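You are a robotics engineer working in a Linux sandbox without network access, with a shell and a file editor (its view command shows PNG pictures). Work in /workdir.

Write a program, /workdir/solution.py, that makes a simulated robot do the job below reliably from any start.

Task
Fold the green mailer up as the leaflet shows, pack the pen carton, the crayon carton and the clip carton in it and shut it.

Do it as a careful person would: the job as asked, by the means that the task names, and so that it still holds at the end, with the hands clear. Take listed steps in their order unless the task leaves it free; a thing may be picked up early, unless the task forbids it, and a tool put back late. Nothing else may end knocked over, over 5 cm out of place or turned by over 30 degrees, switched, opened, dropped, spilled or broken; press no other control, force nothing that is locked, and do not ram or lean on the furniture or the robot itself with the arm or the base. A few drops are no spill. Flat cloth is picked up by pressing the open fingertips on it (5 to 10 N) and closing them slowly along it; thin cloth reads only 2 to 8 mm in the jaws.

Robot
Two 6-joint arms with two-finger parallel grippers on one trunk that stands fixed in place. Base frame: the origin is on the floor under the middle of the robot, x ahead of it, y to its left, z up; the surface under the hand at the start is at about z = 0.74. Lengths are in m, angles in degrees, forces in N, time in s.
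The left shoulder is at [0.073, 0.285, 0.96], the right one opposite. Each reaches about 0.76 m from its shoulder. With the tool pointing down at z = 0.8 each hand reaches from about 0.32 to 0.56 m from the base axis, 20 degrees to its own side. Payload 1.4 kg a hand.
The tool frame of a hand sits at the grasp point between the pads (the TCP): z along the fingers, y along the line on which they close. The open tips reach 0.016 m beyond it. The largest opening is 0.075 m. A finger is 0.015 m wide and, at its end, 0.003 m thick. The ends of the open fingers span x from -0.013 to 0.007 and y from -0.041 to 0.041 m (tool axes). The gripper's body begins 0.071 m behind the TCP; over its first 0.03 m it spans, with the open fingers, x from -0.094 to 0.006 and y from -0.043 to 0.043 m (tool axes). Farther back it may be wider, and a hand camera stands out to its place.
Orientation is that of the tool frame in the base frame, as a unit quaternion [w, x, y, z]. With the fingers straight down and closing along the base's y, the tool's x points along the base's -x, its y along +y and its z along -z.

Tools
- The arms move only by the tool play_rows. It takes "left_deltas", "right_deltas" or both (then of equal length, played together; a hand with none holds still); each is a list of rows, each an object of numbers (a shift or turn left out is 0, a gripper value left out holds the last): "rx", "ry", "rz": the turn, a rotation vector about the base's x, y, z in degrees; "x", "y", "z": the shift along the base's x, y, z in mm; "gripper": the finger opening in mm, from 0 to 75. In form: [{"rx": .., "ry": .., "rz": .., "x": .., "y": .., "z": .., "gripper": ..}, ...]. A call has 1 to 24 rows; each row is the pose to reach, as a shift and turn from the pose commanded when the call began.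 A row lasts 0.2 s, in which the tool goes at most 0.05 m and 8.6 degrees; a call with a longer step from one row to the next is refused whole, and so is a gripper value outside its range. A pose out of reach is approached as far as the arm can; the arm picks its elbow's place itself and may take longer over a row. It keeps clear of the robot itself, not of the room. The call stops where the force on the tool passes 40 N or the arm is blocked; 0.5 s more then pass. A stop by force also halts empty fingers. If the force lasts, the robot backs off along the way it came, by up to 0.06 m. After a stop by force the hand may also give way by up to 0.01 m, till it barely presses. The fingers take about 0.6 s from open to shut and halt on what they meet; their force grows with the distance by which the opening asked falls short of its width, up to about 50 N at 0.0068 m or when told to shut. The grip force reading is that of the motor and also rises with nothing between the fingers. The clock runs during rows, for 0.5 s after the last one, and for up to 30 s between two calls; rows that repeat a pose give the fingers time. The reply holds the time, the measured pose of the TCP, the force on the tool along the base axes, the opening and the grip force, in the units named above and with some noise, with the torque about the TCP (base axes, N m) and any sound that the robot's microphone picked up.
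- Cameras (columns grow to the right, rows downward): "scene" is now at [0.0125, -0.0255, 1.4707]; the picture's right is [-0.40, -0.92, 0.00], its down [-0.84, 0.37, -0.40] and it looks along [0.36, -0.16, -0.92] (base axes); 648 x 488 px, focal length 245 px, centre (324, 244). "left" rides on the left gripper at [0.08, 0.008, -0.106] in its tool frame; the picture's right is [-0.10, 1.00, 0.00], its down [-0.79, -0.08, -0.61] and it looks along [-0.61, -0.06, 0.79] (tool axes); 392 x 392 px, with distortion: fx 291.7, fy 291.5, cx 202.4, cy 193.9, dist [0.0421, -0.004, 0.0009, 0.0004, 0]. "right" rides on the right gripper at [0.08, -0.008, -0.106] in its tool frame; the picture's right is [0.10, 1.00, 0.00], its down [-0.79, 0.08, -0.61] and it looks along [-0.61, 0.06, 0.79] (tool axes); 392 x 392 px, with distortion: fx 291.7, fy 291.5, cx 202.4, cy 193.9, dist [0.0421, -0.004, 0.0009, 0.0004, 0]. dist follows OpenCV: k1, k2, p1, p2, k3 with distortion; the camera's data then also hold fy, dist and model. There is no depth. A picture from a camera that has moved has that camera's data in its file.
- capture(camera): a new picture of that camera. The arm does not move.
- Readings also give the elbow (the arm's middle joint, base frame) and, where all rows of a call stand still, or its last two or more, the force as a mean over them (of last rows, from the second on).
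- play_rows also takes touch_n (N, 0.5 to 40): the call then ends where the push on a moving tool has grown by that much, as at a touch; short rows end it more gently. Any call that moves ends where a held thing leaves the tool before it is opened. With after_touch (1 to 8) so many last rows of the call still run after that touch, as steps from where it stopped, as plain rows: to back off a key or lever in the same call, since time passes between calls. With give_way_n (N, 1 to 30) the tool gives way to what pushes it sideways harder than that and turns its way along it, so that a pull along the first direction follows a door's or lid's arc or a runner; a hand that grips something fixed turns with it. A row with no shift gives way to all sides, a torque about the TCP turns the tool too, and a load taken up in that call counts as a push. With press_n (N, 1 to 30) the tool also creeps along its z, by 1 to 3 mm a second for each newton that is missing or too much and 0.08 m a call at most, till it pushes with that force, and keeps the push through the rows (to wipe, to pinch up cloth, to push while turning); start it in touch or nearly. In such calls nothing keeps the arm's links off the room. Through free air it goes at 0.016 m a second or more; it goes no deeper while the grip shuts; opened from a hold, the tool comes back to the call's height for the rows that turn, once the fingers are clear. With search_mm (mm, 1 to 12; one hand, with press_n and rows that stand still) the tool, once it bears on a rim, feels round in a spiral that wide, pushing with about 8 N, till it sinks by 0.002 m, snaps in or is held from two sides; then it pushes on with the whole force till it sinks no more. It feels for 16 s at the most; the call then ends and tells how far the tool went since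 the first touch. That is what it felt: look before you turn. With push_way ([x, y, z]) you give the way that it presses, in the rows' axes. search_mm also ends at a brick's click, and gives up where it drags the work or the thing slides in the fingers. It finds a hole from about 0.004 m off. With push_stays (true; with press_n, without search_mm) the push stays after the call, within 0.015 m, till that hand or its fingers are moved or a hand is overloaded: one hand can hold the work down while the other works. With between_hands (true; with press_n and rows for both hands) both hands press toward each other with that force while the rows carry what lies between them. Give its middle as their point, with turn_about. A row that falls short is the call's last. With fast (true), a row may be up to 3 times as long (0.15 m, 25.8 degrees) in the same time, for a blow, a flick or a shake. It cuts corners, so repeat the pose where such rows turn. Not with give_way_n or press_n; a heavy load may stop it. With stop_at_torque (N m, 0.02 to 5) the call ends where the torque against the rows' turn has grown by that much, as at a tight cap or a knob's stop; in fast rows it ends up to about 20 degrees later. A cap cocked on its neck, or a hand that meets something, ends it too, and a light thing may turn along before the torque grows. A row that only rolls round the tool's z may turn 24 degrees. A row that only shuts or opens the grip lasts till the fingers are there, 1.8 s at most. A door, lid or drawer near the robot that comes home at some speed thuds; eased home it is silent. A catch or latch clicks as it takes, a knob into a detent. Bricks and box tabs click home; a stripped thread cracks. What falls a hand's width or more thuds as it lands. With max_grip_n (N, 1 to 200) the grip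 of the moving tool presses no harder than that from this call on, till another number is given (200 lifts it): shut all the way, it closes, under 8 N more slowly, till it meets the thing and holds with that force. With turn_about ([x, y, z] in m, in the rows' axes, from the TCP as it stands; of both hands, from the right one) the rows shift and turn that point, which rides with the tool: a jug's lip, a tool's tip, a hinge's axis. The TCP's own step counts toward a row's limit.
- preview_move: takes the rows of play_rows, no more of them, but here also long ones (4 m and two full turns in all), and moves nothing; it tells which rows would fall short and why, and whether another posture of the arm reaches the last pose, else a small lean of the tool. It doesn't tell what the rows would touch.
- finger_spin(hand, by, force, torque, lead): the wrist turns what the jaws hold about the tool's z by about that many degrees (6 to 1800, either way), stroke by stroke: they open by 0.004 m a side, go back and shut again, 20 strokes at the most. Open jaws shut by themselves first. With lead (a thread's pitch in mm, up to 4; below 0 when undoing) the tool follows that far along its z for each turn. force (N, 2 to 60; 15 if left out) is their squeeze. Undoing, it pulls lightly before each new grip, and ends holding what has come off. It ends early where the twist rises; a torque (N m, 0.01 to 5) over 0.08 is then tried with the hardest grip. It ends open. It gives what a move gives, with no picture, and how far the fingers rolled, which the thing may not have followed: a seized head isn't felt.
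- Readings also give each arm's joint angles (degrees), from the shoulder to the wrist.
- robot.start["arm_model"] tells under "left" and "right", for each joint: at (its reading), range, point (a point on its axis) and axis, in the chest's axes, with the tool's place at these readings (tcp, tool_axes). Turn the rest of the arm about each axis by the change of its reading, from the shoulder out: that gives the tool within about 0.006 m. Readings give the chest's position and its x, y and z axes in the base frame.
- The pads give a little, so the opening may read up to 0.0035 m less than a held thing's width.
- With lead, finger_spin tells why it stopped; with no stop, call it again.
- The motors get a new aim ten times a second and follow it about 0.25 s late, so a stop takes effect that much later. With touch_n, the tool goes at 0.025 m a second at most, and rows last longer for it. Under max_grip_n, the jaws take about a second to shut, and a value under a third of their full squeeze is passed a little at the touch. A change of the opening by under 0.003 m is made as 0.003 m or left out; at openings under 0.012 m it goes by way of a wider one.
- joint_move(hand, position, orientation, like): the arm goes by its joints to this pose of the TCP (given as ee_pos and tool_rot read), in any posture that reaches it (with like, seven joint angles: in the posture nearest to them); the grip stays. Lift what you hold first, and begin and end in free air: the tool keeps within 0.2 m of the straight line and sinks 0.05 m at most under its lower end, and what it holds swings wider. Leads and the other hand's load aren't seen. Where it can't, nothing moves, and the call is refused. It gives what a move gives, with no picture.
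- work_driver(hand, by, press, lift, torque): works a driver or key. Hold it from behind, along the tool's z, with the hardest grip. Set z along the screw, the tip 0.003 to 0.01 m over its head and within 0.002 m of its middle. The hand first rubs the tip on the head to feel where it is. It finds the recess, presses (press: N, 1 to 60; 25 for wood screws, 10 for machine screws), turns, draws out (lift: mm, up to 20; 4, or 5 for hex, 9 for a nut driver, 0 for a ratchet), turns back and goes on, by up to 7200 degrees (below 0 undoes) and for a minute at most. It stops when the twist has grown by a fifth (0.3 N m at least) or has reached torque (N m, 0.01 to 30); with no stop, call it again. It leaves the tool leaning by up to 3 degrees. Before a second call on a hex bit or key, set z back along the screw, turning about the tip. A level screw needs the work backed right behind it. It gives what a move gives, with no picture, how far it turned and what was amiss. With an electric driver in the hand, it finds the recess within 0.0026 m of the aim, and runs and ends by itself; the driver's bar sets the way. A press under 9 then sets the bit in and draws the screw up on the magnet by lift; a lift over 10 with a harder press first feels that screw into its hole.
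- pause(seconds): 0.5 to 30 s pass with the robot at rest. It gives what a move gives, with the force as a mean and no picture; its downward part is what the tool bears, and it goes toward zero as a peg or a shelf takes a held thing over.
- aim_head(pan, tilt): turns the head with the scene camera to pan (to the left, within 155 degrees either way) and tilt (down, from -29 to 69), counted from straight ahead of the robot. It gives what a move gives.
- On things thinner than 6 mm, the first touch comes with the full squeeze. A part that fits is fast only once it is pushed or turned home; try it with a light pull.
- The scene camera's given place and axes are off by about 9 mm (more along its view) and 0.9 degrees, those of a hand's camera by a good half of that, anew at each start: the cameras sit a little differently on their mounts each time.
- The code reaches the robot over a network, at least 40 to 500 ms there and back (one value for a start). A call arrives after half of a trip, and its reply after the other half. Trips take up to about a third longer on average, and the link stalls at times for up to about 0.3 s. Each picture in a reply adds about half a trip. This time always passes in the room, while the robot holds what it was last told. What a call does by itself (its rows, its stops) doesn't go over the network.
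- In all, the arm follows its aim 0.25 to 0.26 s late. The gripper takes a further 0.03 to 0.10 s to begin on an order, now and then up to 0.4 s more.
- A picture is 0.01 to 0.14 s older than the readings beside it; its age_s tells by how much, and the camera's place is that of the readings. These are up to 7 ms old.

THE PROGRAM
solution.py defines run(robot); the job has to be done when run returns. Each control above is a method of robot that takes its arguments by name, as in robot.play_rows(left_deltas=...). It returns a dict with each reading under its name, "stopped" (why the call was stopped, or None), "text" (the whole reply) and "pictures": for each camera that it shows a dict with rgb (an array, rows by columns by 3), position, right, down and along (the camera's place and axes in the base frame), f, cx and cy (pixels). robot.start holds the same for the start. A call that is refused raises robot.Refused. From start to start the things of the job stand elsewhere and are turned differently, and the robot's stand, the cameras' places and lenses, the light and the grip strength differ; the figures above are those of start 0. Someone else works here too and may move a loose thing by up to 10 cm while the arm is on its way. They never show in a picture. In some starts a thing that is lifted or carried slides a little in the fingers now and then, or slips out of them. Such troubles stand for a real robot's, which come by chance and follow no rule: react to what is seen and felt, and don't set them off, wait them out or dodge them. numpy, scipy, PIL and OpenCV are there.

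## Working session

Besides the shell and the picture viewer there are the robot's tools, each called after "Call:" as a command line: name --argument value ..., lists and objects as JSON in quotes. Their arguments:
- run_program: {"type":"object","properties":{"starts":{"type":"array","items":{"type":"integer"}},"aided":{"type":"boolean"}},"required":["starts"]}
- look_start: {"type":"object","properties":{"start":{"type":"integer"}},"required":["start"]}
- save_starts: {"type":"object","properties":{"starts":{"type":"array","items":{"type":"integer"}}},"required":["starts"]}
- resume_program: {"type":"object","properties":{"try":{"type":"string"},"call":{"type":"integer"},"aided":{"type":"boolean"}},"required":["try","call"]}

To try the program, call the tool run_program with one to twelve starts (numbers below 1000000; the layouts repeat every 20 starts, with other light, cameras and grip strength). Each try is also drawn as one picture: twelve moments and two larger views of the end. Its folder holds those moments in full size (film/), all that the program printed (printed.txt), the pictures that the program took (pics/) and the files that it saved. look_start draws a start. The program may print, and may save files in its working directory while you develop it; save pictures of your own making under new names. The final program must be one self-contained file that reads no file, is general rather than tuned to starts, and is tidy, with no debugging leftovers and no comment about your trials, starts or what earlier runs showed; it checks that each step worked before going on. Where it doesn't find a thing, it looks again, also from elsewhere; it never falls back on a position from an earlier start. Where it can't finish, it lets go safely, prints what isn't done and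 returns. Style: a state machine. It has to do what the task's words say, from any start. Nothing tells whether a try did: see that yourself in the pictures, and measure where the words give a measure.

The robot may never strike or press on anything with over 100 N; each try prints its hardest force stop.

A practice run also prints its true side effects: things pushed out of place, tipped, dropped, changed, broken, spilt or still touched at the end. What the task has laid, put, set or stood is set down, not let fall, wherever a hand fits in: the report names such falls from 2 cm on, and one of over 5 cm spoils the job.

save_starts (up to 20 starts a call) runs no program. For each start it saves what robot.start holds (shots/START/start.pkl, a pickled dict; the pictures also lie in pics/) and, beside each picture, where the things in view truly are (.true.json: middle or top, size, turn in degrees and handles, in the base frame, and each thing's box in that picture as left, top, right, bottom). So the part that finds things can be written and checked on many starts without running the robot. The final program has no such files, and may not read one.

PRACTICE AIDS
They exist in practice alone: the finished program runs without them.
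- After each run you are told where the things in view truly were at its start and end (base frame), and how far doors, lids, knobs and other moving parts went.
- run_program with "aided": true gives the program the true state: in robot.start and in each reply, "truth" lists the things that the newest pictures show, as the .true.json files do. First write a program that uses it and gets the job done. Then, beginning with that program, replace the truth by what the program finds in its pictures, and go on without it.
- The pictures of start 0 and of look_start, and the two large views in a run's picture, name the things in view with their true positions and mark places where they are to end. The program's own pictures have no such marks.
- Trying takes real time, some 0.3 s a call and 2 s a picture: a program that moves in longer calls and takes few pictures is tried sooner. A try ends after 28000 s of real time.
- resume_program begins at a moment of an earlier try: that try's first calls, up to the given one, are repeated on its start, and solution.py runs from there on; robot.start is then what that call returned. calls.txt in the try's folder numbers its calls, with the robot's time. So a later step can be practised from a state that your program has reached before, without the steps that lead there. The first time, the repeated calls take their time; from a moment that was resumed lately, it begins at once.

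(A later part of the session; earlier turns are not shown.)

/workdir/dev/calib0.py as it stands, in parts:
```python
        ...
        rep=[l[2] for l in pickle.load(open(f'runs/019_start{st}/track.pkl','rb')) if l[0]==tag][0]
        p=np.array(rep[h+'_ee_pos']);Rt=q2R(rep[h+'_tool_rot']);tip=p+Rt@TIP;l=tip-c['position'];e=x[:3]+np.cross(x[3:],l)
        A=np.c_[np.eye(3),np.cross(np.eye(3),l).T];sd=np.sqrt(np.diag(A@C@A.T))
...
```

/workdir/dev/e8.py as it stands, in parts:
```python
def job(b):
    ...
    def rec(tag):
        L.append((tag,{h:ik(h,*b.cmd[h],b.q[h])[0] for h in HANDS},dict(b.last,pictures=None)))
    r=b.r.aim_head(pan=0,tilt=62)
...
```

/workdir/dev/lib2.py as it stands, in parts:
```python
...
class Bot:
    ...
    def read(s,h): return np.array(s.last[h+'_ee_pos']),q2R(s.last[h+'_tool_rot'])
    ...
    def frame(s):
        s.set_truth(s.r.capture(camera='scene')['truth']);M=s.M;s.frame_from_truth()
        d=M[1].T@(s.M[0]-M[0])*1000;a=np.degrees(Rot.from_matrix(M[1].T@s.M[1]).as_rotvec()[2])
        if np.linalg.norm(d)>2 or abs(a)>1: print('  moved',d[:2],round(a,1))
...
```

View /workdir/v/a.png

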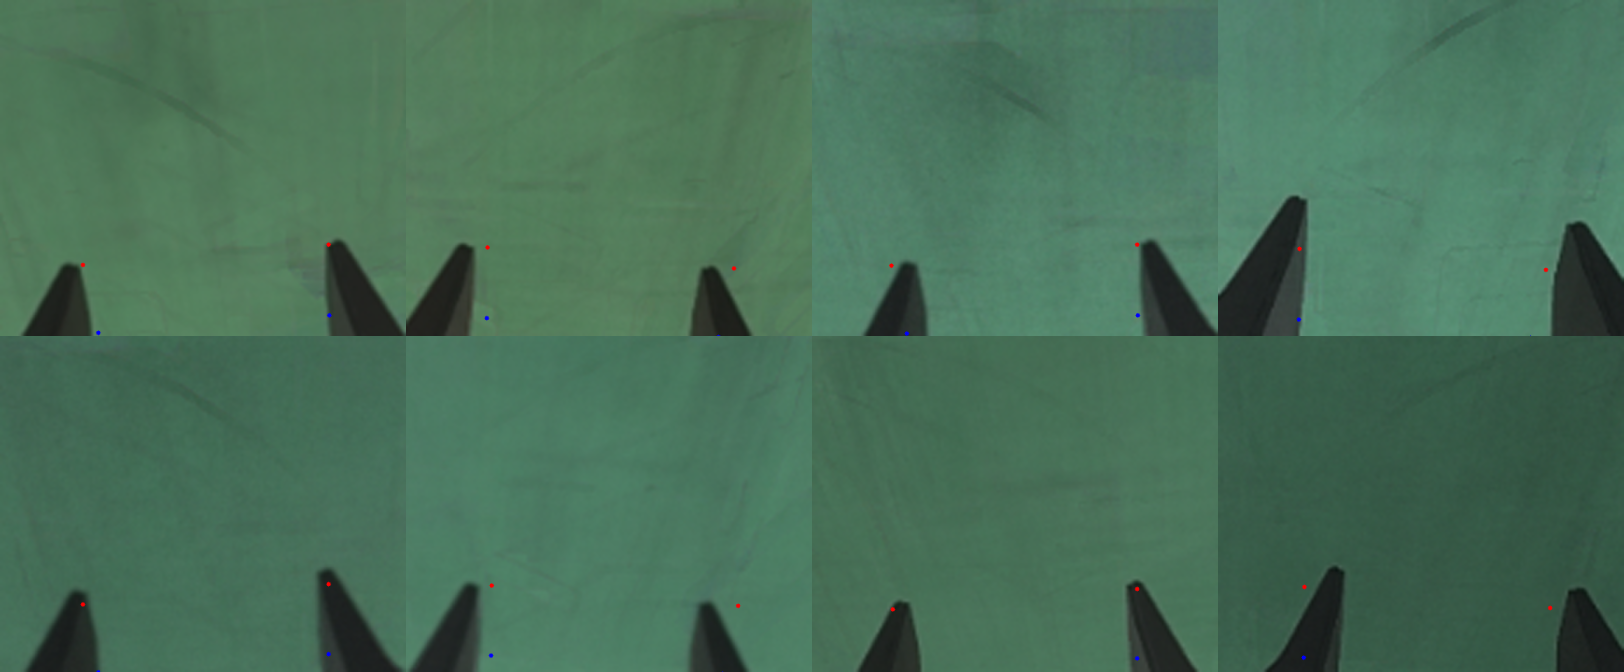

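```bash
cd /workdir
mkdir -p src; cat > src/a_geo.py <<'E'
"""Fold the green mailer, pack the three cartons in it and shut it.

Lengths are in mm and angles in degrees, except joint angles (rad). Work is
planned in the mailer's frame: u from the front wall toward the lid, v to the
left, z up from the table.
"""
import cv2
import numpy as np
from scipy.ndimage import map_coordinates
from scipy.spatial.transform import Rotation

TABLE_Z = 740.0
HANDS = ('left', 'right')
SIDE = {'left': 1, 'right': -1}
OTHER = {'left': 'right', 'right': 'left'}
UP = np.array([0.0, 0.0, 1.0])


class Trouble(Exception):
    """A step cannot go on as planned."""


# ------------------------------------------------------------------ geometry

def vec(*values):
    return np.array(values, float)


def unit(v):
    return v / (np.linalg.norm(v, axis=-1, keepdims=True) + 1e-12)


def spin(rotvec):
    """Rotation matrix of a rotation vector in rad."""
    return cv2.Rodrigues(np.array(rotvec, float))[0]


def turn(*rotvec):
    """Rotation matrix of a rotation vector in degrees."""
    return spin(np.radians(rotvec))


def rotvec(R):
    return Rotation.from_matrix(R).as_rotvec()


def aim(yaw=0.0, ahead=0.0, left=0.0):
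    """Tool axes with the fingers down, yawed, then tipped toward +u and +v."""
    return turn(left, -ahead, 0) @ turn(0, 0, yaw) @ np.diag([-1.0, 1.0, -1.0])


def twist_about(axes, points):
    """Twists (shift, turn) of unit turns about these axes through these points."""
    return np.hstack([np.cross(points, axes), axes])


def twist_along(axes):
    return np.hstack([axes, np.zeros_like(axes)])


# ------------------------------------------------------------ arm kinematics

JOINT_AT = vec([0, 0, 0], [20, 0, 0], [20, 0, 264], [-40, 0, 509], [-40, 0, 583], [-40, 0, 618.3])
TCP_AT = vec(4, 0, 749.4)
JOINT_ZERO = np.radians([0, 0, 0, 0, 90, 0])
JOINT_MIN = np.radians([-148, -88, 2, -88, 2, -118])
JOINT_MAX = np.radians([173, 118, 175, 88, 178, 118])
JOINT_STIFFNESS = vec(80, 80, 80, 10, 10, 10) * 1000        # N mm / rad
JOINT_DRAG = np.radians([0.2, 0.62, 0.4, 0.27, 0.36, 0.25])  # lag due to friction
TIP = vec(0, 0, 16)


def forward(hand, q):
    """TCP, tool axes, and a point and the direction of each joint's axis."""
    s = -SIDE[hand]
    local = vec([0, 0, s], [0, 1, 0], [0, 1, 0], [0, 1, 0], [s, 0, 0], [0, 0, s])
    R, t = np.eye(3), vec(60, -300 * s, 960)
    points, axes = [], []
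    for at, axis, angle in zip(JOINT_AT, local, q - JOINT_ZERO):
        points.append(R @ at + t)
        axes.append(R @ axis)
        R = R @ spin(axis * angle)
        t = points[-1] - R @ at
    return R @ TCP_AT + t, R, np.array(points), np.array(axes)


def inverse(hand, p, R, q):
    """Joint angles near q that bring the TCP to (p, R), and the miss in mm."""
    for _ in range(40):
        p_now, R_now, points, axes = forward(hand, q)
        miss = np.r_[p - p_now, 200 * rotvec(R @ R_now.T)]
        if np.linalg.norm(miss) < 0.02:
            break
        J = np.vstack([np.cross(axes, p_now - points).T, 200 * axes.T])
        step = np.linalg.solve(J.T @ J + 100 * np.eye(6), J.T @ miss)
        q = np.clip(q + step * min(1, 0.4 / np.abs(step).max()), JOINT_MIN, JOINT_MAX)
    return q, np.linalg.norm(miss)


def read_pose(reply, hand):
    w, x, y, z = reply[hand + '_tool_rot']
    return 1000 * vec(*reply[hand + '_ee_pos']), Rotation.from_quat([x, y, z, w]).as_matrix()


def read_joints(reply, hand):
    q = np.radians(np.delete(reply[hand + '_joint angles'], 2))
    return inverse(hand, *read_pose(reply, hand), q)[0]


E
cat > src/b_model.py <<'E'
# ---------------------------------------------------------------- the mailer

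BOARD = 3.0


def cut_pattern():
    """Panel name -> (parent, point on its hinge, hinge axis, outline when flat)."""
    notch = [(-129.3 + 10 * np.sin(a), 10 * np.cos(a)) for a in np.linspace(0, np.pi, 5)]
    corner = [(285, 87), (295, 84.3), (302.3, 77), (305, 67)]
    panels = {
        'base': (None, None, None, [(-56.5, -103.4), (56.5, -103.4), (56.5, 103.4), (-56.5, 103.4)]),
        'front wall': ('base', (-56.5, 0), (0, 1),
                       [(-56.5, -100), (-56.5, 100), (-129.3, 100)] + notch + [(-129.3, -100)]),
        'back wall': ('base', (56.5, 0), (0, -1), [(56.5, -100), (129.5, -100), (129.5, 100), (56.5, 100)]),
        'lid': ('back wall', (129.5, 0), (0, -1), [(129.5, -92), (239.3, -92), (239.3, 92), (129.5, 92)]),
        'tuck flap': ('lid', (239.3, 0), (0, -1),
                      [(239.3, -87)] + [(u, -v) for u, v in corner] + corner[::-1] + [(239.3, 87)]),
    }
    ear = [(60, 100), (127.3, 100), (127.3, 128), (113, 150.5), (63, 150.5), (60, 147)]
    flaps = {
        'front ear': ('front wall', 100, [(-u, v) for u, v in ear]),
        'back ear': ('back wall', 100, ear),
        'outer wall': ('base', 103.4, [(-56.5, 103.4), (56.5, 103.4), (56.5, 176.4), (-56.5, 176.4)]),
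        'wall top': ('{} outer wall', 176.4, [(-53, 176.4), (53, 176.4), (53, 183.1), (-53, 183.1)]),
        'inner wall': ('{} wall top', 183.1, [(-53, 183.1), (53, 183.1), (49.5, 252.5), (-49.5, 252.5)]),
        'lid wing': ('lid', 92, [(131, 92), (234, 92), (210, 154), (178, 154), (158, 138), (143, 120), (134, 104)]),
    }
    for side, s in SIDE.items():
        for name, (parent, hinge, outline) in flaps.items():
            panels[f'{side} {name}'] = (parent.format(side), (0, s * hinge), (s, 0),
                                        [(u, s * v) for u, v in outline])
    return panels


PANELS = cut_pattern()
NAMES = list(PANELS)
HINGES = NAMES[1:]


def fold_frames(angles):
    """Panel name -> (R, t) from flat coordinates to the mailer's frame."""
    frames = {'base': (np.eye(3), np.zeros(3))}
    for name in HINGES:
        parent, point, axis, _ = PANELS[name]
        R, c = turn(*vec(*axis, 0) * angles.get(name, 0)), vec(*point, BOARD / 2)
        Rp, tp = frames[parent]
        frames[name] = (Rp @ R, Rp @ (c - R @ c) + tp)
    return frames


def ride(panel, angles, point, axes):
    """Where a pose fixed to a flat panel is at these hinge angles."""
    R, t = fold_frames(angles)[panel]
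    return R @ vec(*point) + t, R @ axes


def panel_map():
    """Index of the panel at each half millimetre of the flat blank, or -1."""
    image = np.full((1400, 1400), -1, np.int16)
    for i, name in enumerate(NAMES):
        cv2.fillPoly(image, [np.int32((np.array(PANELS[name][3]) * 2 + 700) * 16)], i, shift=4)
    return image


PANEL_MAP = panel_map()


def panel_at(points):
    cell = np.clip(np.round(points[..., :2] * 2 + 700), 0, 1399).astype(int)
    return PANEL_MAP[cell[..., 1], cell[..., 0]]


def outline_samples():
    """Points along all panel edges: panel index, place, outward direction."""
    rows = []
    for i, name in enumerate(NAMES):
        corners = np.array(PANELS[name][3], float)
        for a, b in zip(corners, np.roll(corners, -1, 0)):
            length = np.linalg.norm(b - a)
            along = (b - a) / length
            out = vec(along[1], -along[0])
            if panel_at((a + b) / 2 + out) == i:
                out = -out
            for s in np.arange(4, length - 3, 4) if length > 11 else []:
                p = a + along * s
                if not (abs(p[1]) > 250 and 16 < abs(p[0]) < 44):      # the tabs
                    rows.append([i, *p, BOARD / 2, *out, 0])
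    rows = np.array(rows)
    return rows[:, 0].astype(int), rows[:, 1:4], rows[:, 4:7]


def carriers():
    """For each panel, which hinges move it."""
    table = np.zeros((len(NAMES), len(HINGES)))
    for i, name in enumerate(NAMES):
        while name != 'base':
            table[i, HINGES.index(name)] = 1
            name = PANELS[name][0]
    return table


EDGE_PANEL, EDGE_POINT, EDGE_OUT = outline_samples()
CARRIERS = carriers()


class Shape:
    """The mailer at one pose (x, y, yaw in rad) and set of hinge angles."""

    def __init__(self, pose, angles):
        self.origin, self.axes = vec(pose[0], pose[1], TABLE_Z), spin(UP * pose[2])
        frames = fold_frames(angles)
        self.R = np.array([self.axes @ frames[n][0] for n in NAMES])
        self.t = np.array([self.axes @ frames[n][1] + self.origin for n in NAMES])

    def edges(self):
        """Edge points, their outward directions and their panels' normals."""
        R = self.R[EDGE_PANEL]
        return (np.einsum('nij,nj->ni', R, EDGE_POINT) + self.t[EDGE_PANEL],
                np.einsum('nij,nj->ni', R, EDGE_OUT), R[:, :, 2])

    def twists(self):
        """Twists of the three pose values and of the hinges (per degree)."""
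        axes = np.array([R @ vec(*PANELS[n][2], 0) for n, R in zip(HINGES, self.R[1:])])
        points = np.array([R @ vec(*PANELS[n][1], BOARD / 2) + t
                           for n, R, t in zip(HINGES, self.R[1:], self.t[1:])])
        pose = np.vstack([twist_along(np.eye(3)[:2]), twist_about(UP[None], self.origin[None])])
        return pose, np.radians(twist_about(axes, points))

    def hit(self, eye, rays):
        """Index of the first panel that each ray meets (or -1), and how far along."""
        first, reach = np.full(len(rays), -1), np.full(len(rays), np.inf)
        for i, (R, t) in enumerate(zip(self.R, self.t)):
            o, d = R.T @ (eye - t), rays @ R
            for face in (0, BOARD):
                k = (face - o[2]) / np.where(np.abs(d[:, 2]) < 1e-9, 1e-9, d[:, 2])
                met = (k > 0) & (k < reach) & (panel_at(o + k[:, None] * d) == i)
                first[met], reach[met] = i, k[met]
        return first, reach


E
cat > src/c_sight.py <<'E'
# -------------------------------------------------------------------- seeing

class View:
    """One picture, with the pose of its camera as last estimated."""

    def __init__(self, name, picture, joints):
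        self.name, self.joints = name, joints
        self.rgb = cv2.GaussianBlur(np.asarray(picture['rgb'], np.float32), (0, 0), 0.6)
        self.focal = vec(picture['f'], picture.get('fy', picture['f']))
        self.centre = vec(picture['cx'], picture['cy'])
        self.k1, self.k2 = picture['dist'][:2] if 'dist' in picture else (0, 0)
        axes = np.c_[picture['right'], picture['down'], picture['along']]
        self.given = Rotation.from_matrix(axes).as_matrix(), 1000 * vec(*picture['position'])
        self.R, self.eye = self.given
        self.slack = np.zeros(6)
        r, g, b = self.rgb.transpose(2, 0, 1)
        self.light = (r + g + b) / 3
        self.green = (g - (2 * r + b) / 3) / (r + g + b + 20)

    def project(self, points):
        local = (points - self.eye) @ self.R
        xy = local[..., :2] / np.maximum(local[..., 2:], 1)
        r2 = np.minimum((xy ** 2).sum(-1, keepdims=True), 3)
        return xy * (1 + self.k1 * r2 + self.k2 * r2 ** 2) * self.focal + self.centre

    def rays(self, pixels):
        bent = xy = (pixels - self.centre) / self.focal
        for _ in range(3):
            r2 = np.minimum((xy ** 2).sum(-1, keepdims=True), 3)
            xy = bent / (1 + self.k1 * r2 + self.k2 * r2 ** 2)
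        return np.concatenate([xy, np.ones_like(xy[..., :1])], -1) @ self.R.T

    def inside(self, pixels, margin=0):
        size = vec(*self.light.shape[::-1])
        return ((pixels > margin) & (pixels < size - 1 - margin)).all(-1)

    @staticmethod
    def sample(image, pixels):
        return map_coordinates(image, [pixels[..., 1], pixels[..., 0]], order=1, mode='nearest')


class Sight:
    """Joint estimate of the cameras' and arms' errors and of the mailer's state.

    The mailer's outline is matched to the pictures. That calibrates the robot
    while the blank lies flat, and afterwards tracks its pose and its creases.
    """
    SCENE, POSE, FOLDS = slice(0, 6), slice(30, 33), slice(33, 33 + len(HINGES))
    JOINTS = {'left': slice(6, 12), 'right': slice(18, 24)}
    MOUNT = {'left': slice(12, 18), 'right': slice(24, 30)}
    SLACK = np.r_[[1.5] * 3, np.radians([0.4] * 3)]
    GREEN = 0.045

    def __init__(self, start):
        arm = np.r_[np.radians([1.2, 3, 3, 3.5, 2, 2.5]), [5] * 3, np.radians([0.5] * 3)]
        spread = np.r_[[8] * 3, np.radians([0.7] * 3), arm, arm, 1, 1, 0.01, [0.05] * len(HINGES)]
        self.x, self.cov = np.zeros(len(spread)), np.diag(spread ** 2)
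        self.mount = {}
        for hand in HANDS:
            R_cam, eye = View(hand, start['pictures'][hand], None).given
            p, R = read_pose(start, hand)
            self.mount[hand] = R.T @ R_cam, R.T @ (eye - p)

    @property
    def pose(self):
        return self.x[self.POSE]

    @property
    def angles(self):
        return dict(zip(HINGES, self.x[self.FOLDS]))

    def shape(self):
        return Shape(self.pose, self.angles)

    def offsets(self, hand):
        return self.x[self.JOINTS[hand]]

    def reset(self, index, value, spread):
        self.x[index] = value
        self.cov[index, :] = self.cov[:, index] = 0
        self.cov[index, index] = spread ** 2

    def expect(self, angles, spread):
        for name, angle in angles.items():
            self.reset(self.FOLDS.start + HINGES.index(name), angle, spread)

    def loosen(self, pose):
        for i, spread in enumerate((15, 15, 0.1)):
            self.reset(self.POSE.start + i, pose[i], spread)

    def view(self, name, picture, joints):
        """A View, with the joint angles that belong to a hand camera's given pose."""
        view = View(name, picture, dict(joints))
        if name in HANDS:
            R = view.given[0] @ self.mount[name][0].T
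            view.joints[name] = inverse(name, view.given[1] - R @ self.mount[name][1], R, joints[name])[0]
        self.place(view)
        return view

    def place(self, view):
        """Set the view's camera pose; return its twists by state and by slack."""
        twists = np.zeros((len(self.x), 6))
        if view.name == 'scene':
            e = self.x[self.SCENE]
            view.R, view.eye = spin(e[3:]) @ view.given[0], view.given[1] + e[:3]
            twists[self.SCENE] = np.vstack([twist_along(np.eye(3)), twist_about(np.eye(3), view.eye)])
            return twists, np.zeros((6, 6))
        hand, e = view.name, self.x[self.MOUNT[view.name]]
        p, R, points, axes = forward(hand, view.joints[hand] + self.offsets(hand))
        p, R = p + view.slack[:3], spin(view.slack[3:]) @ R
        view.R, view.eye = R @ spin(e[3:]) @ self.mount[hand][0], p + R @ (self.mount[hand][1] + e[:3])
        view.tool = p, R
        twists[self.JOINTS[hand]] = twist_about(axes, points)
        twists[self.MOUNT[hand]] = np.vstack([twist_along(R.T), twist_about(R.T, view.eye)])
        return twists, np.vstack([twist_along(np.eye(3)), twist_about(np.eye(3), p)])

    def hidden(self, view):
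        """Mask of the pixels in which the arms may stand."""
        mask = np.zeros(view.light.shape, np.uint8)
        for hand in HANDS:
            if hand == view.name:
                continue
            p, R, joints, _ = forward(hand, view.joints[hand] + self.offsets(hand))
            links = [(joints[1], joints[2], 55), (joints[2], joints[3], 50), (joints[3], joints[4], 45),
                     (joints[4], p + R @ vec(-44, 0, -85), 52), (p + R @ vec(-30, 0, -60), p, 22),
                     (p + R @ vec(0, 0, -100), p + R @ vec(80, 0, -106), 18)]
            for a, b, radius in links:
                for point in np.linspace(a, b, 14):
                    depth = (point - view.eye) @ view.R[:, 2]
                    if depth > 60:
                        at = np.clip(view.project(point), -2000, 2000).astype(int)
                        cv2.circle(mask, tuple(at.tolist()), int(view.focal[0] * radius / depth), 1, -1)
        return mask

    # -- matching the outline

    def match(self, view, shape, reach):
        """Look for the outline within `reach` mm of where the shape puts it.

        Gives, per edge point found: its panel, the miss in px, and the miss's
        gradient by a twist of that point.
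        """
        points, out, normal = shape.edges()
        pixels = view.project(points)
        depth = (points - view.eye) @ view.R[:, 2]
        tangent = unit(view.project(points + np.cross(normal, out)) - pixels)
        across = tangent @ vec([0, 1], [-1, 0])
        slope = np.stack([((view.project(points + e) - pixels) * across).sum(1) for e in np.eye(3)], 1)
        sign = np.sign((slope * out).sum(1))[:, None]
        across, slope = across * sign, slope * sign
        lean = (slope * normal).sum(1)
        points = points + normal * np.sign(lean)[:, None] * BOARD / 2
        pixels, rim = view.project(points), np.abs(lean) * BOARD
        keep = np.flatnonzero(view.inside(pixels, 4) & (depth > 60))
        keep = keep[view.mask[pixels[keep, 1].astype(int), pixels[keep, 0].astype(int)] == 0]
        for px in (1.5, 4):
            keep = keep[shape.hit(view.eye, view.rays(pixels[keep] + px * across[keep]))[0] < 0]
        keep = keep[shape.hit(view.eye, view.rays(pixels[keep] - (rim[keep, None] + 2) * across[keep]))[0] >= 0]
        if not len(keep):
            return np.zeros(0, int), np.zeros(0), np.zeros((0, 6)), 0
        limit = np.clip(reach * view.focal[0] / depth[keep], 2, 40)
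        steps = np.arange(-np.ceil(limit.max()) - 1, limit.max() + 1.5, 0.5)
        line = pixels[keep, None] + steps[None, :, None] * across[keep, None]

        def along(image, shift):
            return view.sample(image, line + np.reshape(shift, (-1, 1, 1)) * across[keep, None])
        rise = along(view.light, 0.6) - along(view.light, -0.6)
        plausible = ((along(view.green, -2 - rim[keep]) > self.GREEN) & (along(view.green, 2) < self.GREEN)
                     & (np.abs(steps) <= limit[:, None]) & view.inside(line, 3))
        best = np.clip(np.argmax(rise * plausible, 1), 1, len(steps) - 2)
        rows = np.arange(len(keep))
        a, b, c = (rise[rows, best + k] for k in (-1, 0, 1))
        found = plausible[rows, best] & (b > 5) & (b >= a) & (b >= c)
        miss = steps[best] + 0.25 * (a - c) / np.minimum(a - 2 * b + c, -1e-6)
        wrench = np.hstack([slope, np.cross(points, slope)])[keep]
        return EDGE_PANEL[keep][found], miss[found], wrench[found], len(keep)

    def fit(self, views, reaches=(14, 10, 7, 5, 4, 3, 3)):
        """Update the estimate from these views; gives the share of outline that fits."""
        n, prior = len(self.x), self.x.copy()
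        weight = np.zeros((n + 6 * len(views),) * 2)
        weight[:n, :n] = np.linalg.inv(self.cov)
        weight[n:, n:] = np.diag(np.tile(self.SLACK, len(views)) ** -2)
        for view in views:
            self.place(view)
            view.mask = self.hidden(view)
        for reach in reaches:
            shape = self.shape()
            pose_twists, fold_twists = shape.twists()
            H = weight.copy()
            g = weight @ np.r_[prior - self.x, -np.ravel([v.slack for v in views])]
            fitting = sought = 0
            for k, view in enumerate(views):
                twists, slack_twists = self.place(view)
                panel, miss, wrench, count = self.match(view, shape, reach)
                J = np.zeros((len(miss), len(H)))
                J[:, :n] = -wrench @ twists.T
                J[:, n + 6 * k:n + 6 * k + 6] = -wrench @ slack_twists.T
                J[:, self.POSE] = wrench @ pose_twists.T
                J[:, self.FOLDS] = wrench @ fold_twists.T * CARRIERS[panel]
                scale = np.maximum(np.linalg.norm(wrench[:, :3], axis=1) * reach / 4, 0.4)
                w = 1 / (1 + (miss / scale) ** 2) / (2 * scale) ** 2
                H += J.T @ (J * w[:, None])
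                g += J.T @ (w * miss)
                view.fitting = fitting_here = int((np.abs(miss) < 2 * scale).sum())
                view.sought = count
                fitting, sought = fitting + fitting_here, sought + count
            step = np.linalg.solve(H, g)
            self.x += step[:n]
            for k, view in enumerate(views):
                view.slack += step[n + 6 * k:n + 6 * k + 6]
        self.cov = np.linalg.inv(H)[:n, :n]
        for view in views:
            self.place(view)
        return fitting / max(sought, 30)

    def search(self, view, yaws, cell=4.0):
        """Coarse pose of the mailer, by laying its outline over the table's green."""
        xs, ys = np.meshgrid(np.arange(-100, 1000, cell), np.arange(-700, 700, cell), indexing='ij')
        grid = np.stack([xs, ys, np.full_like(xs, TABLE_Z)], -1)
        pixels = view.project(grid)
        light, green = view.sample(view.light, pixels), view.sample(view.green, pixels) > self.GREEN
        seen = view.inside(pixels) & (view.sample(self.hidden(view), pixels) == 0)
        bare = ~green & (light > 0.6 * np.percentile(light[seen], 85))
        evidence = np.float32(seen * (green * 1.0 - bare))
        rays, pad, best = grid.reshape(-1, 3) - view.eye, 60, (-np.inf, None)
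        for yaw in yaws:
            cover = Shape((*self.pose[:2], yaw), self.angles).hit(view.eye, rays)[0] >= 0
            score = cv2.matchTemplate(np.pad(evidence, pad), np.float32(cover.reshape(xs.shape)), cv2.TM_CCORR)
            shift = (vec(*np.unravel_index(score.argmax(), score.shape)) - pad) * cell
            best = max(best, (score.max() / cover.sum(), vec(*self.pose[:2] + shift, yaw)), key=lambda b: b[0])
        return best

    def fit_fingertips(self, hand, views, opening):
        """Correct a hand camera's mount by where its own fingertips show."""
        view = views[0]
        image = np.median([v.rgb[..., 1] for v in views], 0)
        self.place(view)
        tips = np.array([view.tool[0] + view.tool[1] @ vec(5, s * (opening / 2 + 1.5), 16) for s in (-1, 1)])
        seen = [find_fingertip(image, guess) for guess in view.project(tips)]
        if any(pixel is None for pixel in seen):
            return False
        prior, part = self.x.copy(), self.MOUNT[hand]
        for _ in range(3):
            twists = self.place(view)[0][part]
            J = np.zeros((4, len(self.x)))
            for i, tw in enumerate(twists):
                moved = tips - 1e-3 * (tw[:3] + np.cross(tw[3:], tips))
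                J[:, part.start + i] = (view.project(moved) - view.project(tips)).ravel() / 1e-3
            miss = (seen - view.project(tips)).ravel() + J @ (self.x - prior)
            gain = self.cov @ J.T @ np.linalg.inv(J @ self.cov @ J.T + 0.6 ** 2 * np.eye(4))
            self.x = prior + gain @ miss
        self.cov -= gain @ J @ self.cov
        return True


def find_fingertip(image, guess, half=34):
    """The upper end of the dark finger near a guessed pixel, or None."""
    x0, y0 = np.round(guess).astype(int) - half
    window = cv2.resize(np.float32(image[y0:y0 + 2 * half + 12, x0:x0 + 2 * half]), None, fx=4, fy=4)
    ground, finger = np.median(window[:half * 2]), np.percentile(window, 4)
    _, labels, stats, _ = cv2.connectedComponentsWithStats(np.uint8(window < (ground + finger) / 2))
    rooted = [i for i in np.unique(labels[-1]) if i and stats[i, cv2.CC_STAT_TOP] > 0]
    if not rooted or ground - finger < 15:
        return None
    rows, cols = np.nonzero(labels == max(rooted, key=lambda i: stats[i, cv2.CC_STAT_AREA]))
    top = rows < rows.min() + 8
    return vec(x0, y0) + (vec(cols[top].mean(), rows.min()) + 0.5) / 4 - 0.5


E
cat > dev/t.py <<'E'
import pickle,sys,time
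exec(''.join(open(f'src/{n}.py').read() for n in('a_geo','b_model','c_sight')))
np.set_printoptions(precision=1,suppress=True,linewidth=170)
TP=np.load('dev/true_poses.npy')
for st in(8,13,3,27):
    t0=time.time()
    start=pickle.load(open(f'shots/{st%20}/start.pkl','rb'));S=Sight(start)
    L=pickle.load(open(f'runs/019_start{st}/log.pkl','rb'));TR={l[0]:l[2] for l in pickle.load(open(f'runs/019_start{st}/track.pkl','rb'))}
    V=[S.view(h,c,{k:read_joints(TR[tag],k) for k in HANDS}) for tag,h,c,*_ in L]
    sc=[v for v in V if v.name=='scene'];S.loosen((330,0,0))
    s,p=S.search(sc[0],np.radians(np.arange(-30,31,4)));S.loosen(p);f=S.fit(sc)
    tp=TP[st%20]*[1000,1000,57.3];print(st,round(s,2),p*[1,1,57.3]-tp,round(f,2),S.pose*[1,1,57.3]-tp,round(time.time()-t0,1))
    for h in HANDS: print(S.fit_fingertips(h,[v for v in V if v.name==h],40),S.x[S.MOUNT[h]][:3],end=' ')
    print()
    for tag in sorted({l[0] for l in L}):
        vs=[v for v,l in zip(V,L) if l[0]==tag and v.name!='scene']
        f=S.fit(vs,(30,25,20,14,10,7,5,4,3,3) if tag==(0,0) else (14,10,7,5,4,3,3))
        if st==8: print(tag,[(v.fitting,v.sought) for v in vs],*[v.slack[:3] for v in vs])
    f=S.fit(V,(4,3,3))
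    print('   pose err',S.pose*[1,1,57.3]-tp,'scene',S.x[:3],round(f,2),round(time.time()-t0,1))
    for h in HANDS: print('  ',h,np.degrees(S.offsets(h)),S.x[S.MOUNT[h]][:3],np.degrees(S.x[S.MOUNT[h]][3:]),'slack',np.std([v.slack*[1,1,1,57,57,57] for v in V if v.name==h],0))
E
python3 dev/t.py
```

```text
8 0.94 [1.1 2.8 1.8] 0.95 [ 2.2  4.6 -0.1] 2.6
True [-6.  -0.7  8.9] True [ 0.2  4.3 -0.5] 
(0, 0) [(160, 210), (148, 206)] [ 0.4 -0.1  0.2] [-0.2  0.4 -0.1]
(0, 3) [(154, 215), (148, 209)] [ 0.6 -1.3  0.6] [0.1 0.3 0. ]
(0, 4) []
(1, 0) [(85, 179), (121, 187)] [0.9 1.7 0.9] [-0.1 -0.6 -0.5]
(1, 3) [(84, 193), (106, 199)] [ 1.4  1.7 -0.2] [-0.2  0.6 -0.2]
(2, 0) [(52, 136), (74, 152)] [-0.3 -2.2 -0.7] [-0.4 -0.1 -1.2]
(2, 3) [(47, 166), (62, 167)] [-0.  -0.6 -0.4] [ 0.1 -0.8 -0.5]
(3, 0) [(16, 63), (33, 89)] [0.8 0.3 0.8] [-0.5 -1.   0.8]
(3, 3) [(11, 93), (34, 88)] [0.1 0.8 0.2] [-0.1 -0.8  0.2]
(4, 0) [(69, 90), (86, 92)] [ 0.9  2.3 -0.3] [-0.3 -1.7 -1.6]
(4, 3) [(64, 83), (78, 85)] [0.8 1.8 0.7] [-0.7 -1.8 -1.1]
(5, 0) [(75, 203), (111, 217)] [1.2 2.5 0.1] [ 0.5 -0.   0.5]
(5, 3) [(101, 219), (117, 229)] [-0.1  0.5  0.7] [-0.   1.   0.8]
(6, 0) [(148, 205), (151, 203)] [-0.4 -0.7 -0.5] [-0.1  0.6  0.5]
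(6, 3) [(136, 205), (138, 230)] [-1.   0.1 -0.5] [-0.5 -0.3 -0.4]
(7, 0) [(87, 192), (98, 200)] [0.5 1.5 0.4] [-0.1 -0.4  0.9]
(7, 3) [(78, 186), (87, 195)] [-0.3 -0.   0.8] [-0.1  0.3  0.9]
   pose err [-7.3  8.9  1.8] scene [-11.   -4.6 -18.8] 0.57 5.5
   left [-1.1  1.  -0.5  4.2  1.4 -2.3] [-6.3 -1.3  8.5] [-0.4  0.2  0.3] slack [0.5 1.5 0.6 0.2 0.1 0.2]
   right [ 2.5 -0.8  1.2 -1.5  1.9  1.5] [ 0.3  4.4 -1.7] [ 0.2  0.2 -0.5] slack [0.3 1.1 0.9 0.2 0.2 0.2]
13 0.86 [-6.4  6.2 -2.1] 0.94 [ 9.  -0.  -0.9] 2.2
True [ 1.  -2.6 -1.9] True [-15.   -0.6  10.3] 
   pose err [-10.9  -0.5  -0.1] scene [-23.3  -1.6   6.2] 0.56 5.1
   left [ 0.1  0.1  0.5  1.8 -0.   0.3] [ 1.3 -2.2 -3.2] [-0.1  0.1  0.6] slack [0.5 1.  0.6 0.1 0.2 0.2]
   right [ 0.3 -0.1  0.6  1.7  0.7  1.6] [-15.5  -0.8   9.4] [ 0.1  0.2 -0.3] slack [0.6 0.9 0.7 0.1 0.1 0.2]
3 0.94 [-5.1 10.  -1.2] 0.81 [1.4 8.5 0.4] 2.2
True [-2.5  0.3  0.9] True [ 3.4  3.6 -4.9] 
   pose err [3.4 5.  1.3] scene [ 0.6 -6.2 -8.2] 0.62 5.0
   left [-0.6 -0.   0.2  0.3  1.6  1.5] [-2.6  1.2 -0.6] [0.1 0.3 0.7] slack [0.4 1.2 0.7 0.2 0.2 0.2]
   right [ 1.6 -0.2 -0.1 -2.7  1.  -2. ] [ 5.1  2.8 -6.1] [-0.2 -0.3 -0.6] slack [0.3 1.2 0.7 0.2 0.2 0.2]
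27 0.96 [-4.7 -2.1  0.1] 0.86 [-7.8 -2.4 -0.4] 2.0
True [ 3.   0.4 -5.2] True [-1.9 -4.9 -3. ] 
   pose err [ 3.2 -4.2 -0.7] scene [12.4  0.5 -6.3] 0.61 4.8
   left [ 1.2 -0.1  0.1 -2.6  1.1 -1.6] [ 3.7  2.5 -7.6] [0.3 0.3 1.3] slack [0.5 1.5 0.6 0.2 0.2 0.2]
   right [-0.7 -0.2  0.2 -0.7 -0.3 -2. ] [-1.6 -5.9 -4.1] [-0.   0.  -0.5] slack [0.6 1.1 0.8 0.2 0.2 0.2]
```

```bash
cd /workdir; cat > dev/viz.py <<'E'
def overlay(S,v,k=2,crop=None):
    im=cv2.resize(np.uint8(np.clip(v.rgb,0,255)),None,fx=k,fy=k,interpolation=cv2.INTER_CUBIC)[:,:,::-1].copy()
    sh=S.shape();S.place(v);P,out,n=sh.edges()
    P=P+n*np.sign(((v.eye-P)*n).sum(1))[:,None]*1.5
    i,r=sh.hit(v.eye,unit(P-out-v.eye));vis=(r>np.linalg.norm(P-v.eye,axis=1)-8)&((P-v.eye)@v.R[:,2]>30)
    for u in v.project(P[vis]):
        if abs(u).max()<2000: cv2.circle(im,tuple(np.int32((u+.5)*k*16-8).tolist()),16,(0,0,255),-1,cv2.LINE_AA,4)
    if v.name=='scene':
        c=(v.project(sh.origin+vec(30,0,50))*k).astype(int);r=int(v.focal[0]*.40*k)
        im=cv2.resize(cv2.getRectSubPix(im,(2*r,2*r),tuple(map(float,c))),(392*k,392*k))
    else: im=im[::-1,::-1]
    return im
def sheet(ims,cols,f='v/a.png',scale=1):
    while len(ims)%cols: ims.append(ims[0]*0)
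    cv2.imwrite(f,cv2.resize(np.vstack([np.hstack(ims[i:i+cols]) for i in range(0,len(ims),cols)]),None,fx=scale,fy=scale,interpolation=cv2.INTER_AREA))
E
sed -i 's/for st in(8,13,3,27)/for st in(8,)/; s/if st==8: print/if 0: print/' dev/t.py; cat >> dev/t.py <<'E'
exec(open('dev/viz.py').read())
sheet([overlay(S,v) for v,l in zip(V,L) if l[1]=='right' and l[0] in((0,0),(5,0))],2)
E
python3 dev/t.py
```

```text
8 0.94 [1.1 2.8 1.8] 0.95 [ 2.2  4.6 -0.1] 2.5
True [-6.  -0.7  8.9] True [ 0.2  4.3 -0.5] 
   pose err [-7.3  8.9  1.8] scene [-11.   -4.6 -18.8] 0.57 5.2
   left [-1.1  1.  -0.5  4.2  1.4 -2.3] [-6.3 -1.3  8.5] [-0.4  0.2  0.3] slack [0.5 1.5 0.6 0.2 0.1 0.2]
   right [ 2.5 -0.8  1.2 -1.5  1.9  1.5] [ 0.3  4.4 -1.7] [ 0.2  0.2 -0.5] slack [0.3 1.1 0.9 0.2 0.2 0.2]
```

View /workdir/v/a.png

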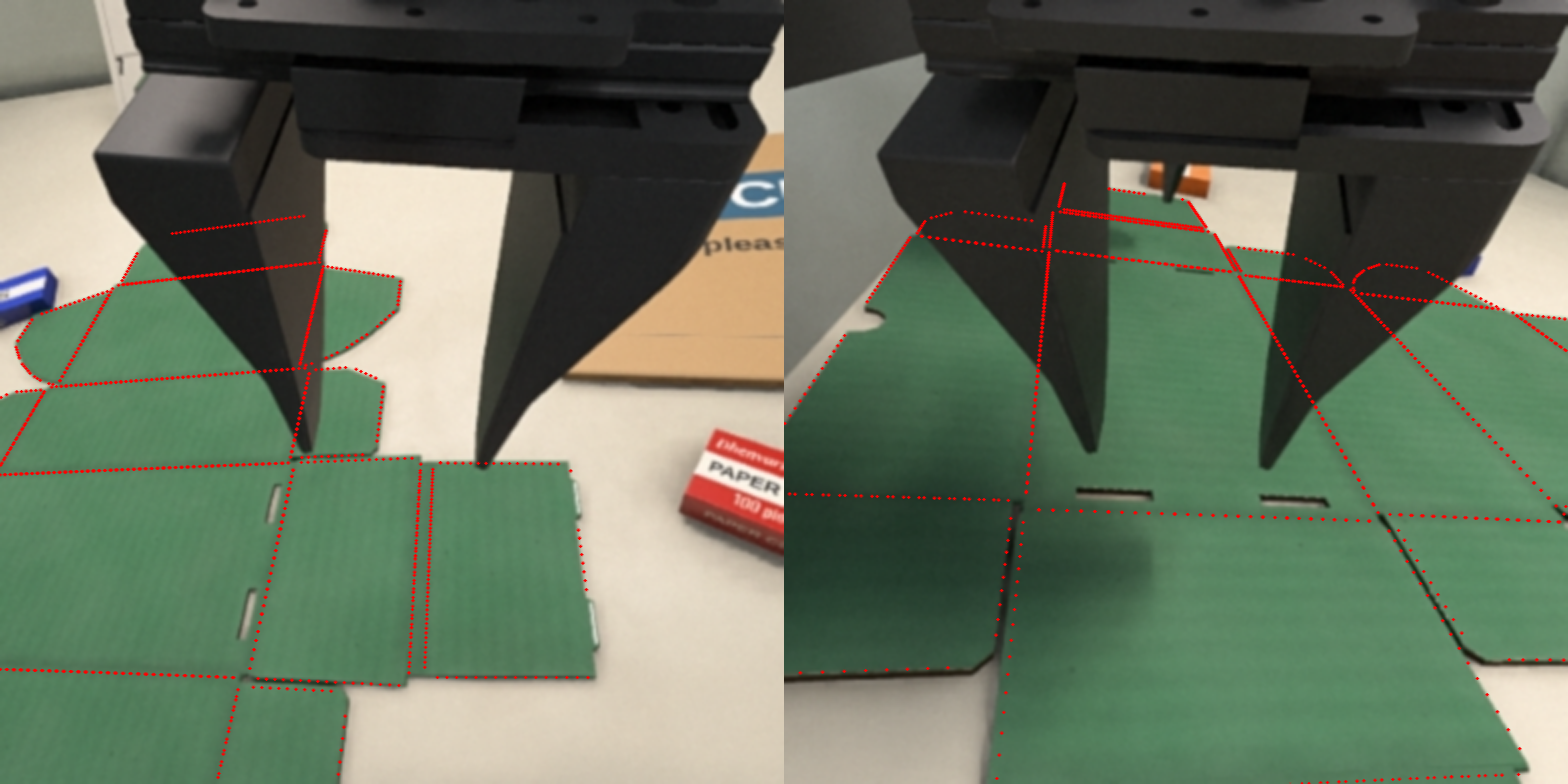

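```bash
cd /workdir; cat > dev/t.py <<'E'
import pickle,sys,time
src=''.join(open(f'src/{n}.py').read() for n in('a_geo','b_model','c_sight')).replace("return EDGE_PANEL[keep][found], miss","view.idx=keep[found];return EDGE_PANEL[keep][found], miss")
exec(src)
np.set_printoptions(precision=1,suppress=True,linewidth=170)
acc={}
for st in(8,13,3,27):
    start=pickle.load(open(f'shots/{st%20}/start.pkl','rb'));S=Sight(start)
    L=pickle.load(open(f'runs/019_start{st}/log.pkl','rb'));TR={l[0]:l[2] for l in pickle.load(open(f'runs/019_start{st}/track.pkl','rb'))}
    V=[S.view(h,c,{k:read_joints(TR[tag],k) for k in HANDS}) for tag,h,c,*_ in L]
    sc=[v for v in V if v.name=='scene'];S.loosen((330,0,0))
    s,p=S.search(sc[0],np.radians(np.arange(-30,31,4)));S.loosen(p);f=S.fit(sc)
    for h in HANDS: S.fit_fingertips(h,[v for v in V if v.name==h],40)
    for tag in sorted({l[0] for l in L}):
        vs=[v for v,l in zip(V,L) if l[0]==tag and v.name!='scene']
        if vs: S.fit(vs,(30,25,20,14,10,7,5,4,3,3) if tag==(0,0) else (14,10,7,5,4,3,3))
    S.fit(V,(4,3,3));sh=S.shape()
    for v in V:
        pn,miss,wr,_=S.match(v,sh,5);out=sh.edges()[1][v.idx];g=(wr[:,:3]*out).sum(1)
        for i,m,gg in zip(v.idx,miss,g):
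            if gg<0.25: continue
            p=EDGE_POINT[i];o=EDGE_OUT[i];sg=-1 if p[1]<0 else 1
            key=(NAMES[EDGE_PANEL[i]].replace('left ','').replace('right ',''),round(o[0],2),round(o[1]*sg,2))
            acc.setdefault(key,[]).append((m/gg,v.name=='scene',sg,p[0],abs(p[1])))
for k,a in sorted(acc.items()):
    a=np.array(a);md=lambda m:f'{np.median(a[m,0]):+.1f}' if m.sum()>3 else '  - '
    hand=a[:,1]==0;t=a[:,3] if abs(k[1])<.7 else a[:,4]
    print(k,len(a),'hand L/R',md(hand&(a[:,2]>0)),md(hand&(a[:,2]<0)),'scene',md(~hand),'lo/hi',md(hand&(t<np.median(t))),md(hand&(t>=np.median(t))),'mad',round(np.median(abs(a[:,0]-np.median(a[:,0]))),2))
E
python3 dev/t.py
```

```text
('back ear', np.float64(0.0), np.float64(1.0)) 1209 hand L/R +0.5 +0.4 scene +0.4 lo/hi +0.4 +0.5 mad 0.3
('back ear', np.float64(0.84), np.float64(0.54)) 542 hand L/R -1.5 -1.3 scene -1.9 lo/hi -1.6 -1.2 mad 0.54
('back ear', np.float64(1.0), np.float64(-0.0)) 593 hand L/R -0.7 -0.6 scene -2.1 lo/hi -0.0 -0.8 mad 0.65
('back wall', np.float64(0.0), np.float64(1.0)) 6 hand L/R +1.7   -  scene   -  lo/hi   -  +1.7 mad 0.5
('front ear', np.float64(-1.0), np.float64(0.0)) 165 hand L/R -0.7 -0.7 scene -1.8 lo/hi -0.2 -0.9 mad 0.46
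('front ear', np.float64(-0.84), np.float64(0.54)) 139 hand L/R -1.4 -1.6 scene -2.3 lo/hi -1.8 -1.3 mad 0.46
('front ear', np.float64(-0.0), np.float64(1.0)) 510 hand L/R +0.2 +0.3 scene +0.6 lo/hi +0.2 +0.3 mad 0.18
('front ear', np.float64(1.0), np.float64(0.0)) 2 hand L/R   -    -  scene   -  lo/hi   -    -  mad 0.31
('front wall', np.float64(-1.0), np.float64(-0.0)) 797 hand L/R -0.0 -0.0 scene -0.1 lo/hi -0.1 +0.0 mad 0.12
('inner wall', np.float64(-1.0), np.float64(0.05)) 1012 hand L/R +0.0 +0.0 scene +0.3 lo/hi -0.2 +0.1 mad 0.23
('inner wall', np.float64(0.0), np.float64(1.0)) 566 hand L/R -0.4 -0.5 scene -0.2 lo/hi -0.4 -0.5 mad 0.42
('inner wall', np.float64(1.0), np.float64(0.05)) 1252 hand L/R +0.5 +0.5 scene +0.2 lo/hi +0.4 +0.6 mad 0.4
('lid', np.float64(0.0), np.float64(1.0)) 91 hand L/R +0.1 +0.3 scene +0.6 lo/hi +1.1 -0.1 mad 0.47
('lid', np.float64(1.0), np.float64(0.0)) 81 hand L/R +1.0 +0.4 scene -0.1 lo/hi +3.6 -0.2 mad 1.25
('lid wing', np.float64(-0.97), np.float64(0.24)) 18 hand L/R -1.7 -1.7 scene   -  lo/hi   -  -1.7 mad 0.12
('lid wing', np.float64(-0.87), np.float64(0.49)) 319 hand L/R +0.1 +0.1 scene   -  lo/hi -0.1 +0.1 mad 0.35
('lid wing', np.float64(-0.77), np.float64(0.64)) 580 hand L/R +0.3 +0.3 scene +0.9 lo/hi +0.3 +0.2 mad 0.32
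('lid wing', np.float64(-0.62), np.float64(0.78)) 503 hand L/R +0.0 -0.1 scene +0.3 lo/hi +0.0 +0.0 mad 0.35
('lid wing', np.float64(0.0), np.float64(1.0)) 652 hand L/R +0.6 +0.6 scene +1.1 lo/hi +0.6 +0.6 mad 0.31
('lid wing', np.float64(0.93), np.float64(0.36)) 1271 hand L/R -0.4 -0.2 scene -1.3 lo/hi -0.8 +0.1 mad 0.5
('outer wall', np.float64(-1.0), np.float64(-0.0)) 623 hand L/R +0.6 +0.7 scene +1.0 lo/hi +0.7 +0.6 mad 0.33
('outer wall', np.float64(-0.0), np.float64(1.0)) 21 hand L/R +1.9 +1.8 scene   -  lo/hi   -  +1.9 mad 0.83
('outer wall', np.float64(1.0), np.float64(-0.0)) 701 hand L/R +1.1 +1.3 scene +1.3 lo/hi +1.1 +1.2 mad 0.55
('tuck flap', np.float64(0.0), np.float64(1.0)) 885 hand L/R -0.1 -0.2 scene -0.1 lo/hi -0.2 -0.1 mad 0.29
('tuck flap', np.float64(1.0), np.float64(0.0)) 804 hand L/R +0.1 +0.2 scene +0.3 lo/hi +0.1 +0.2 mad 0.24
```

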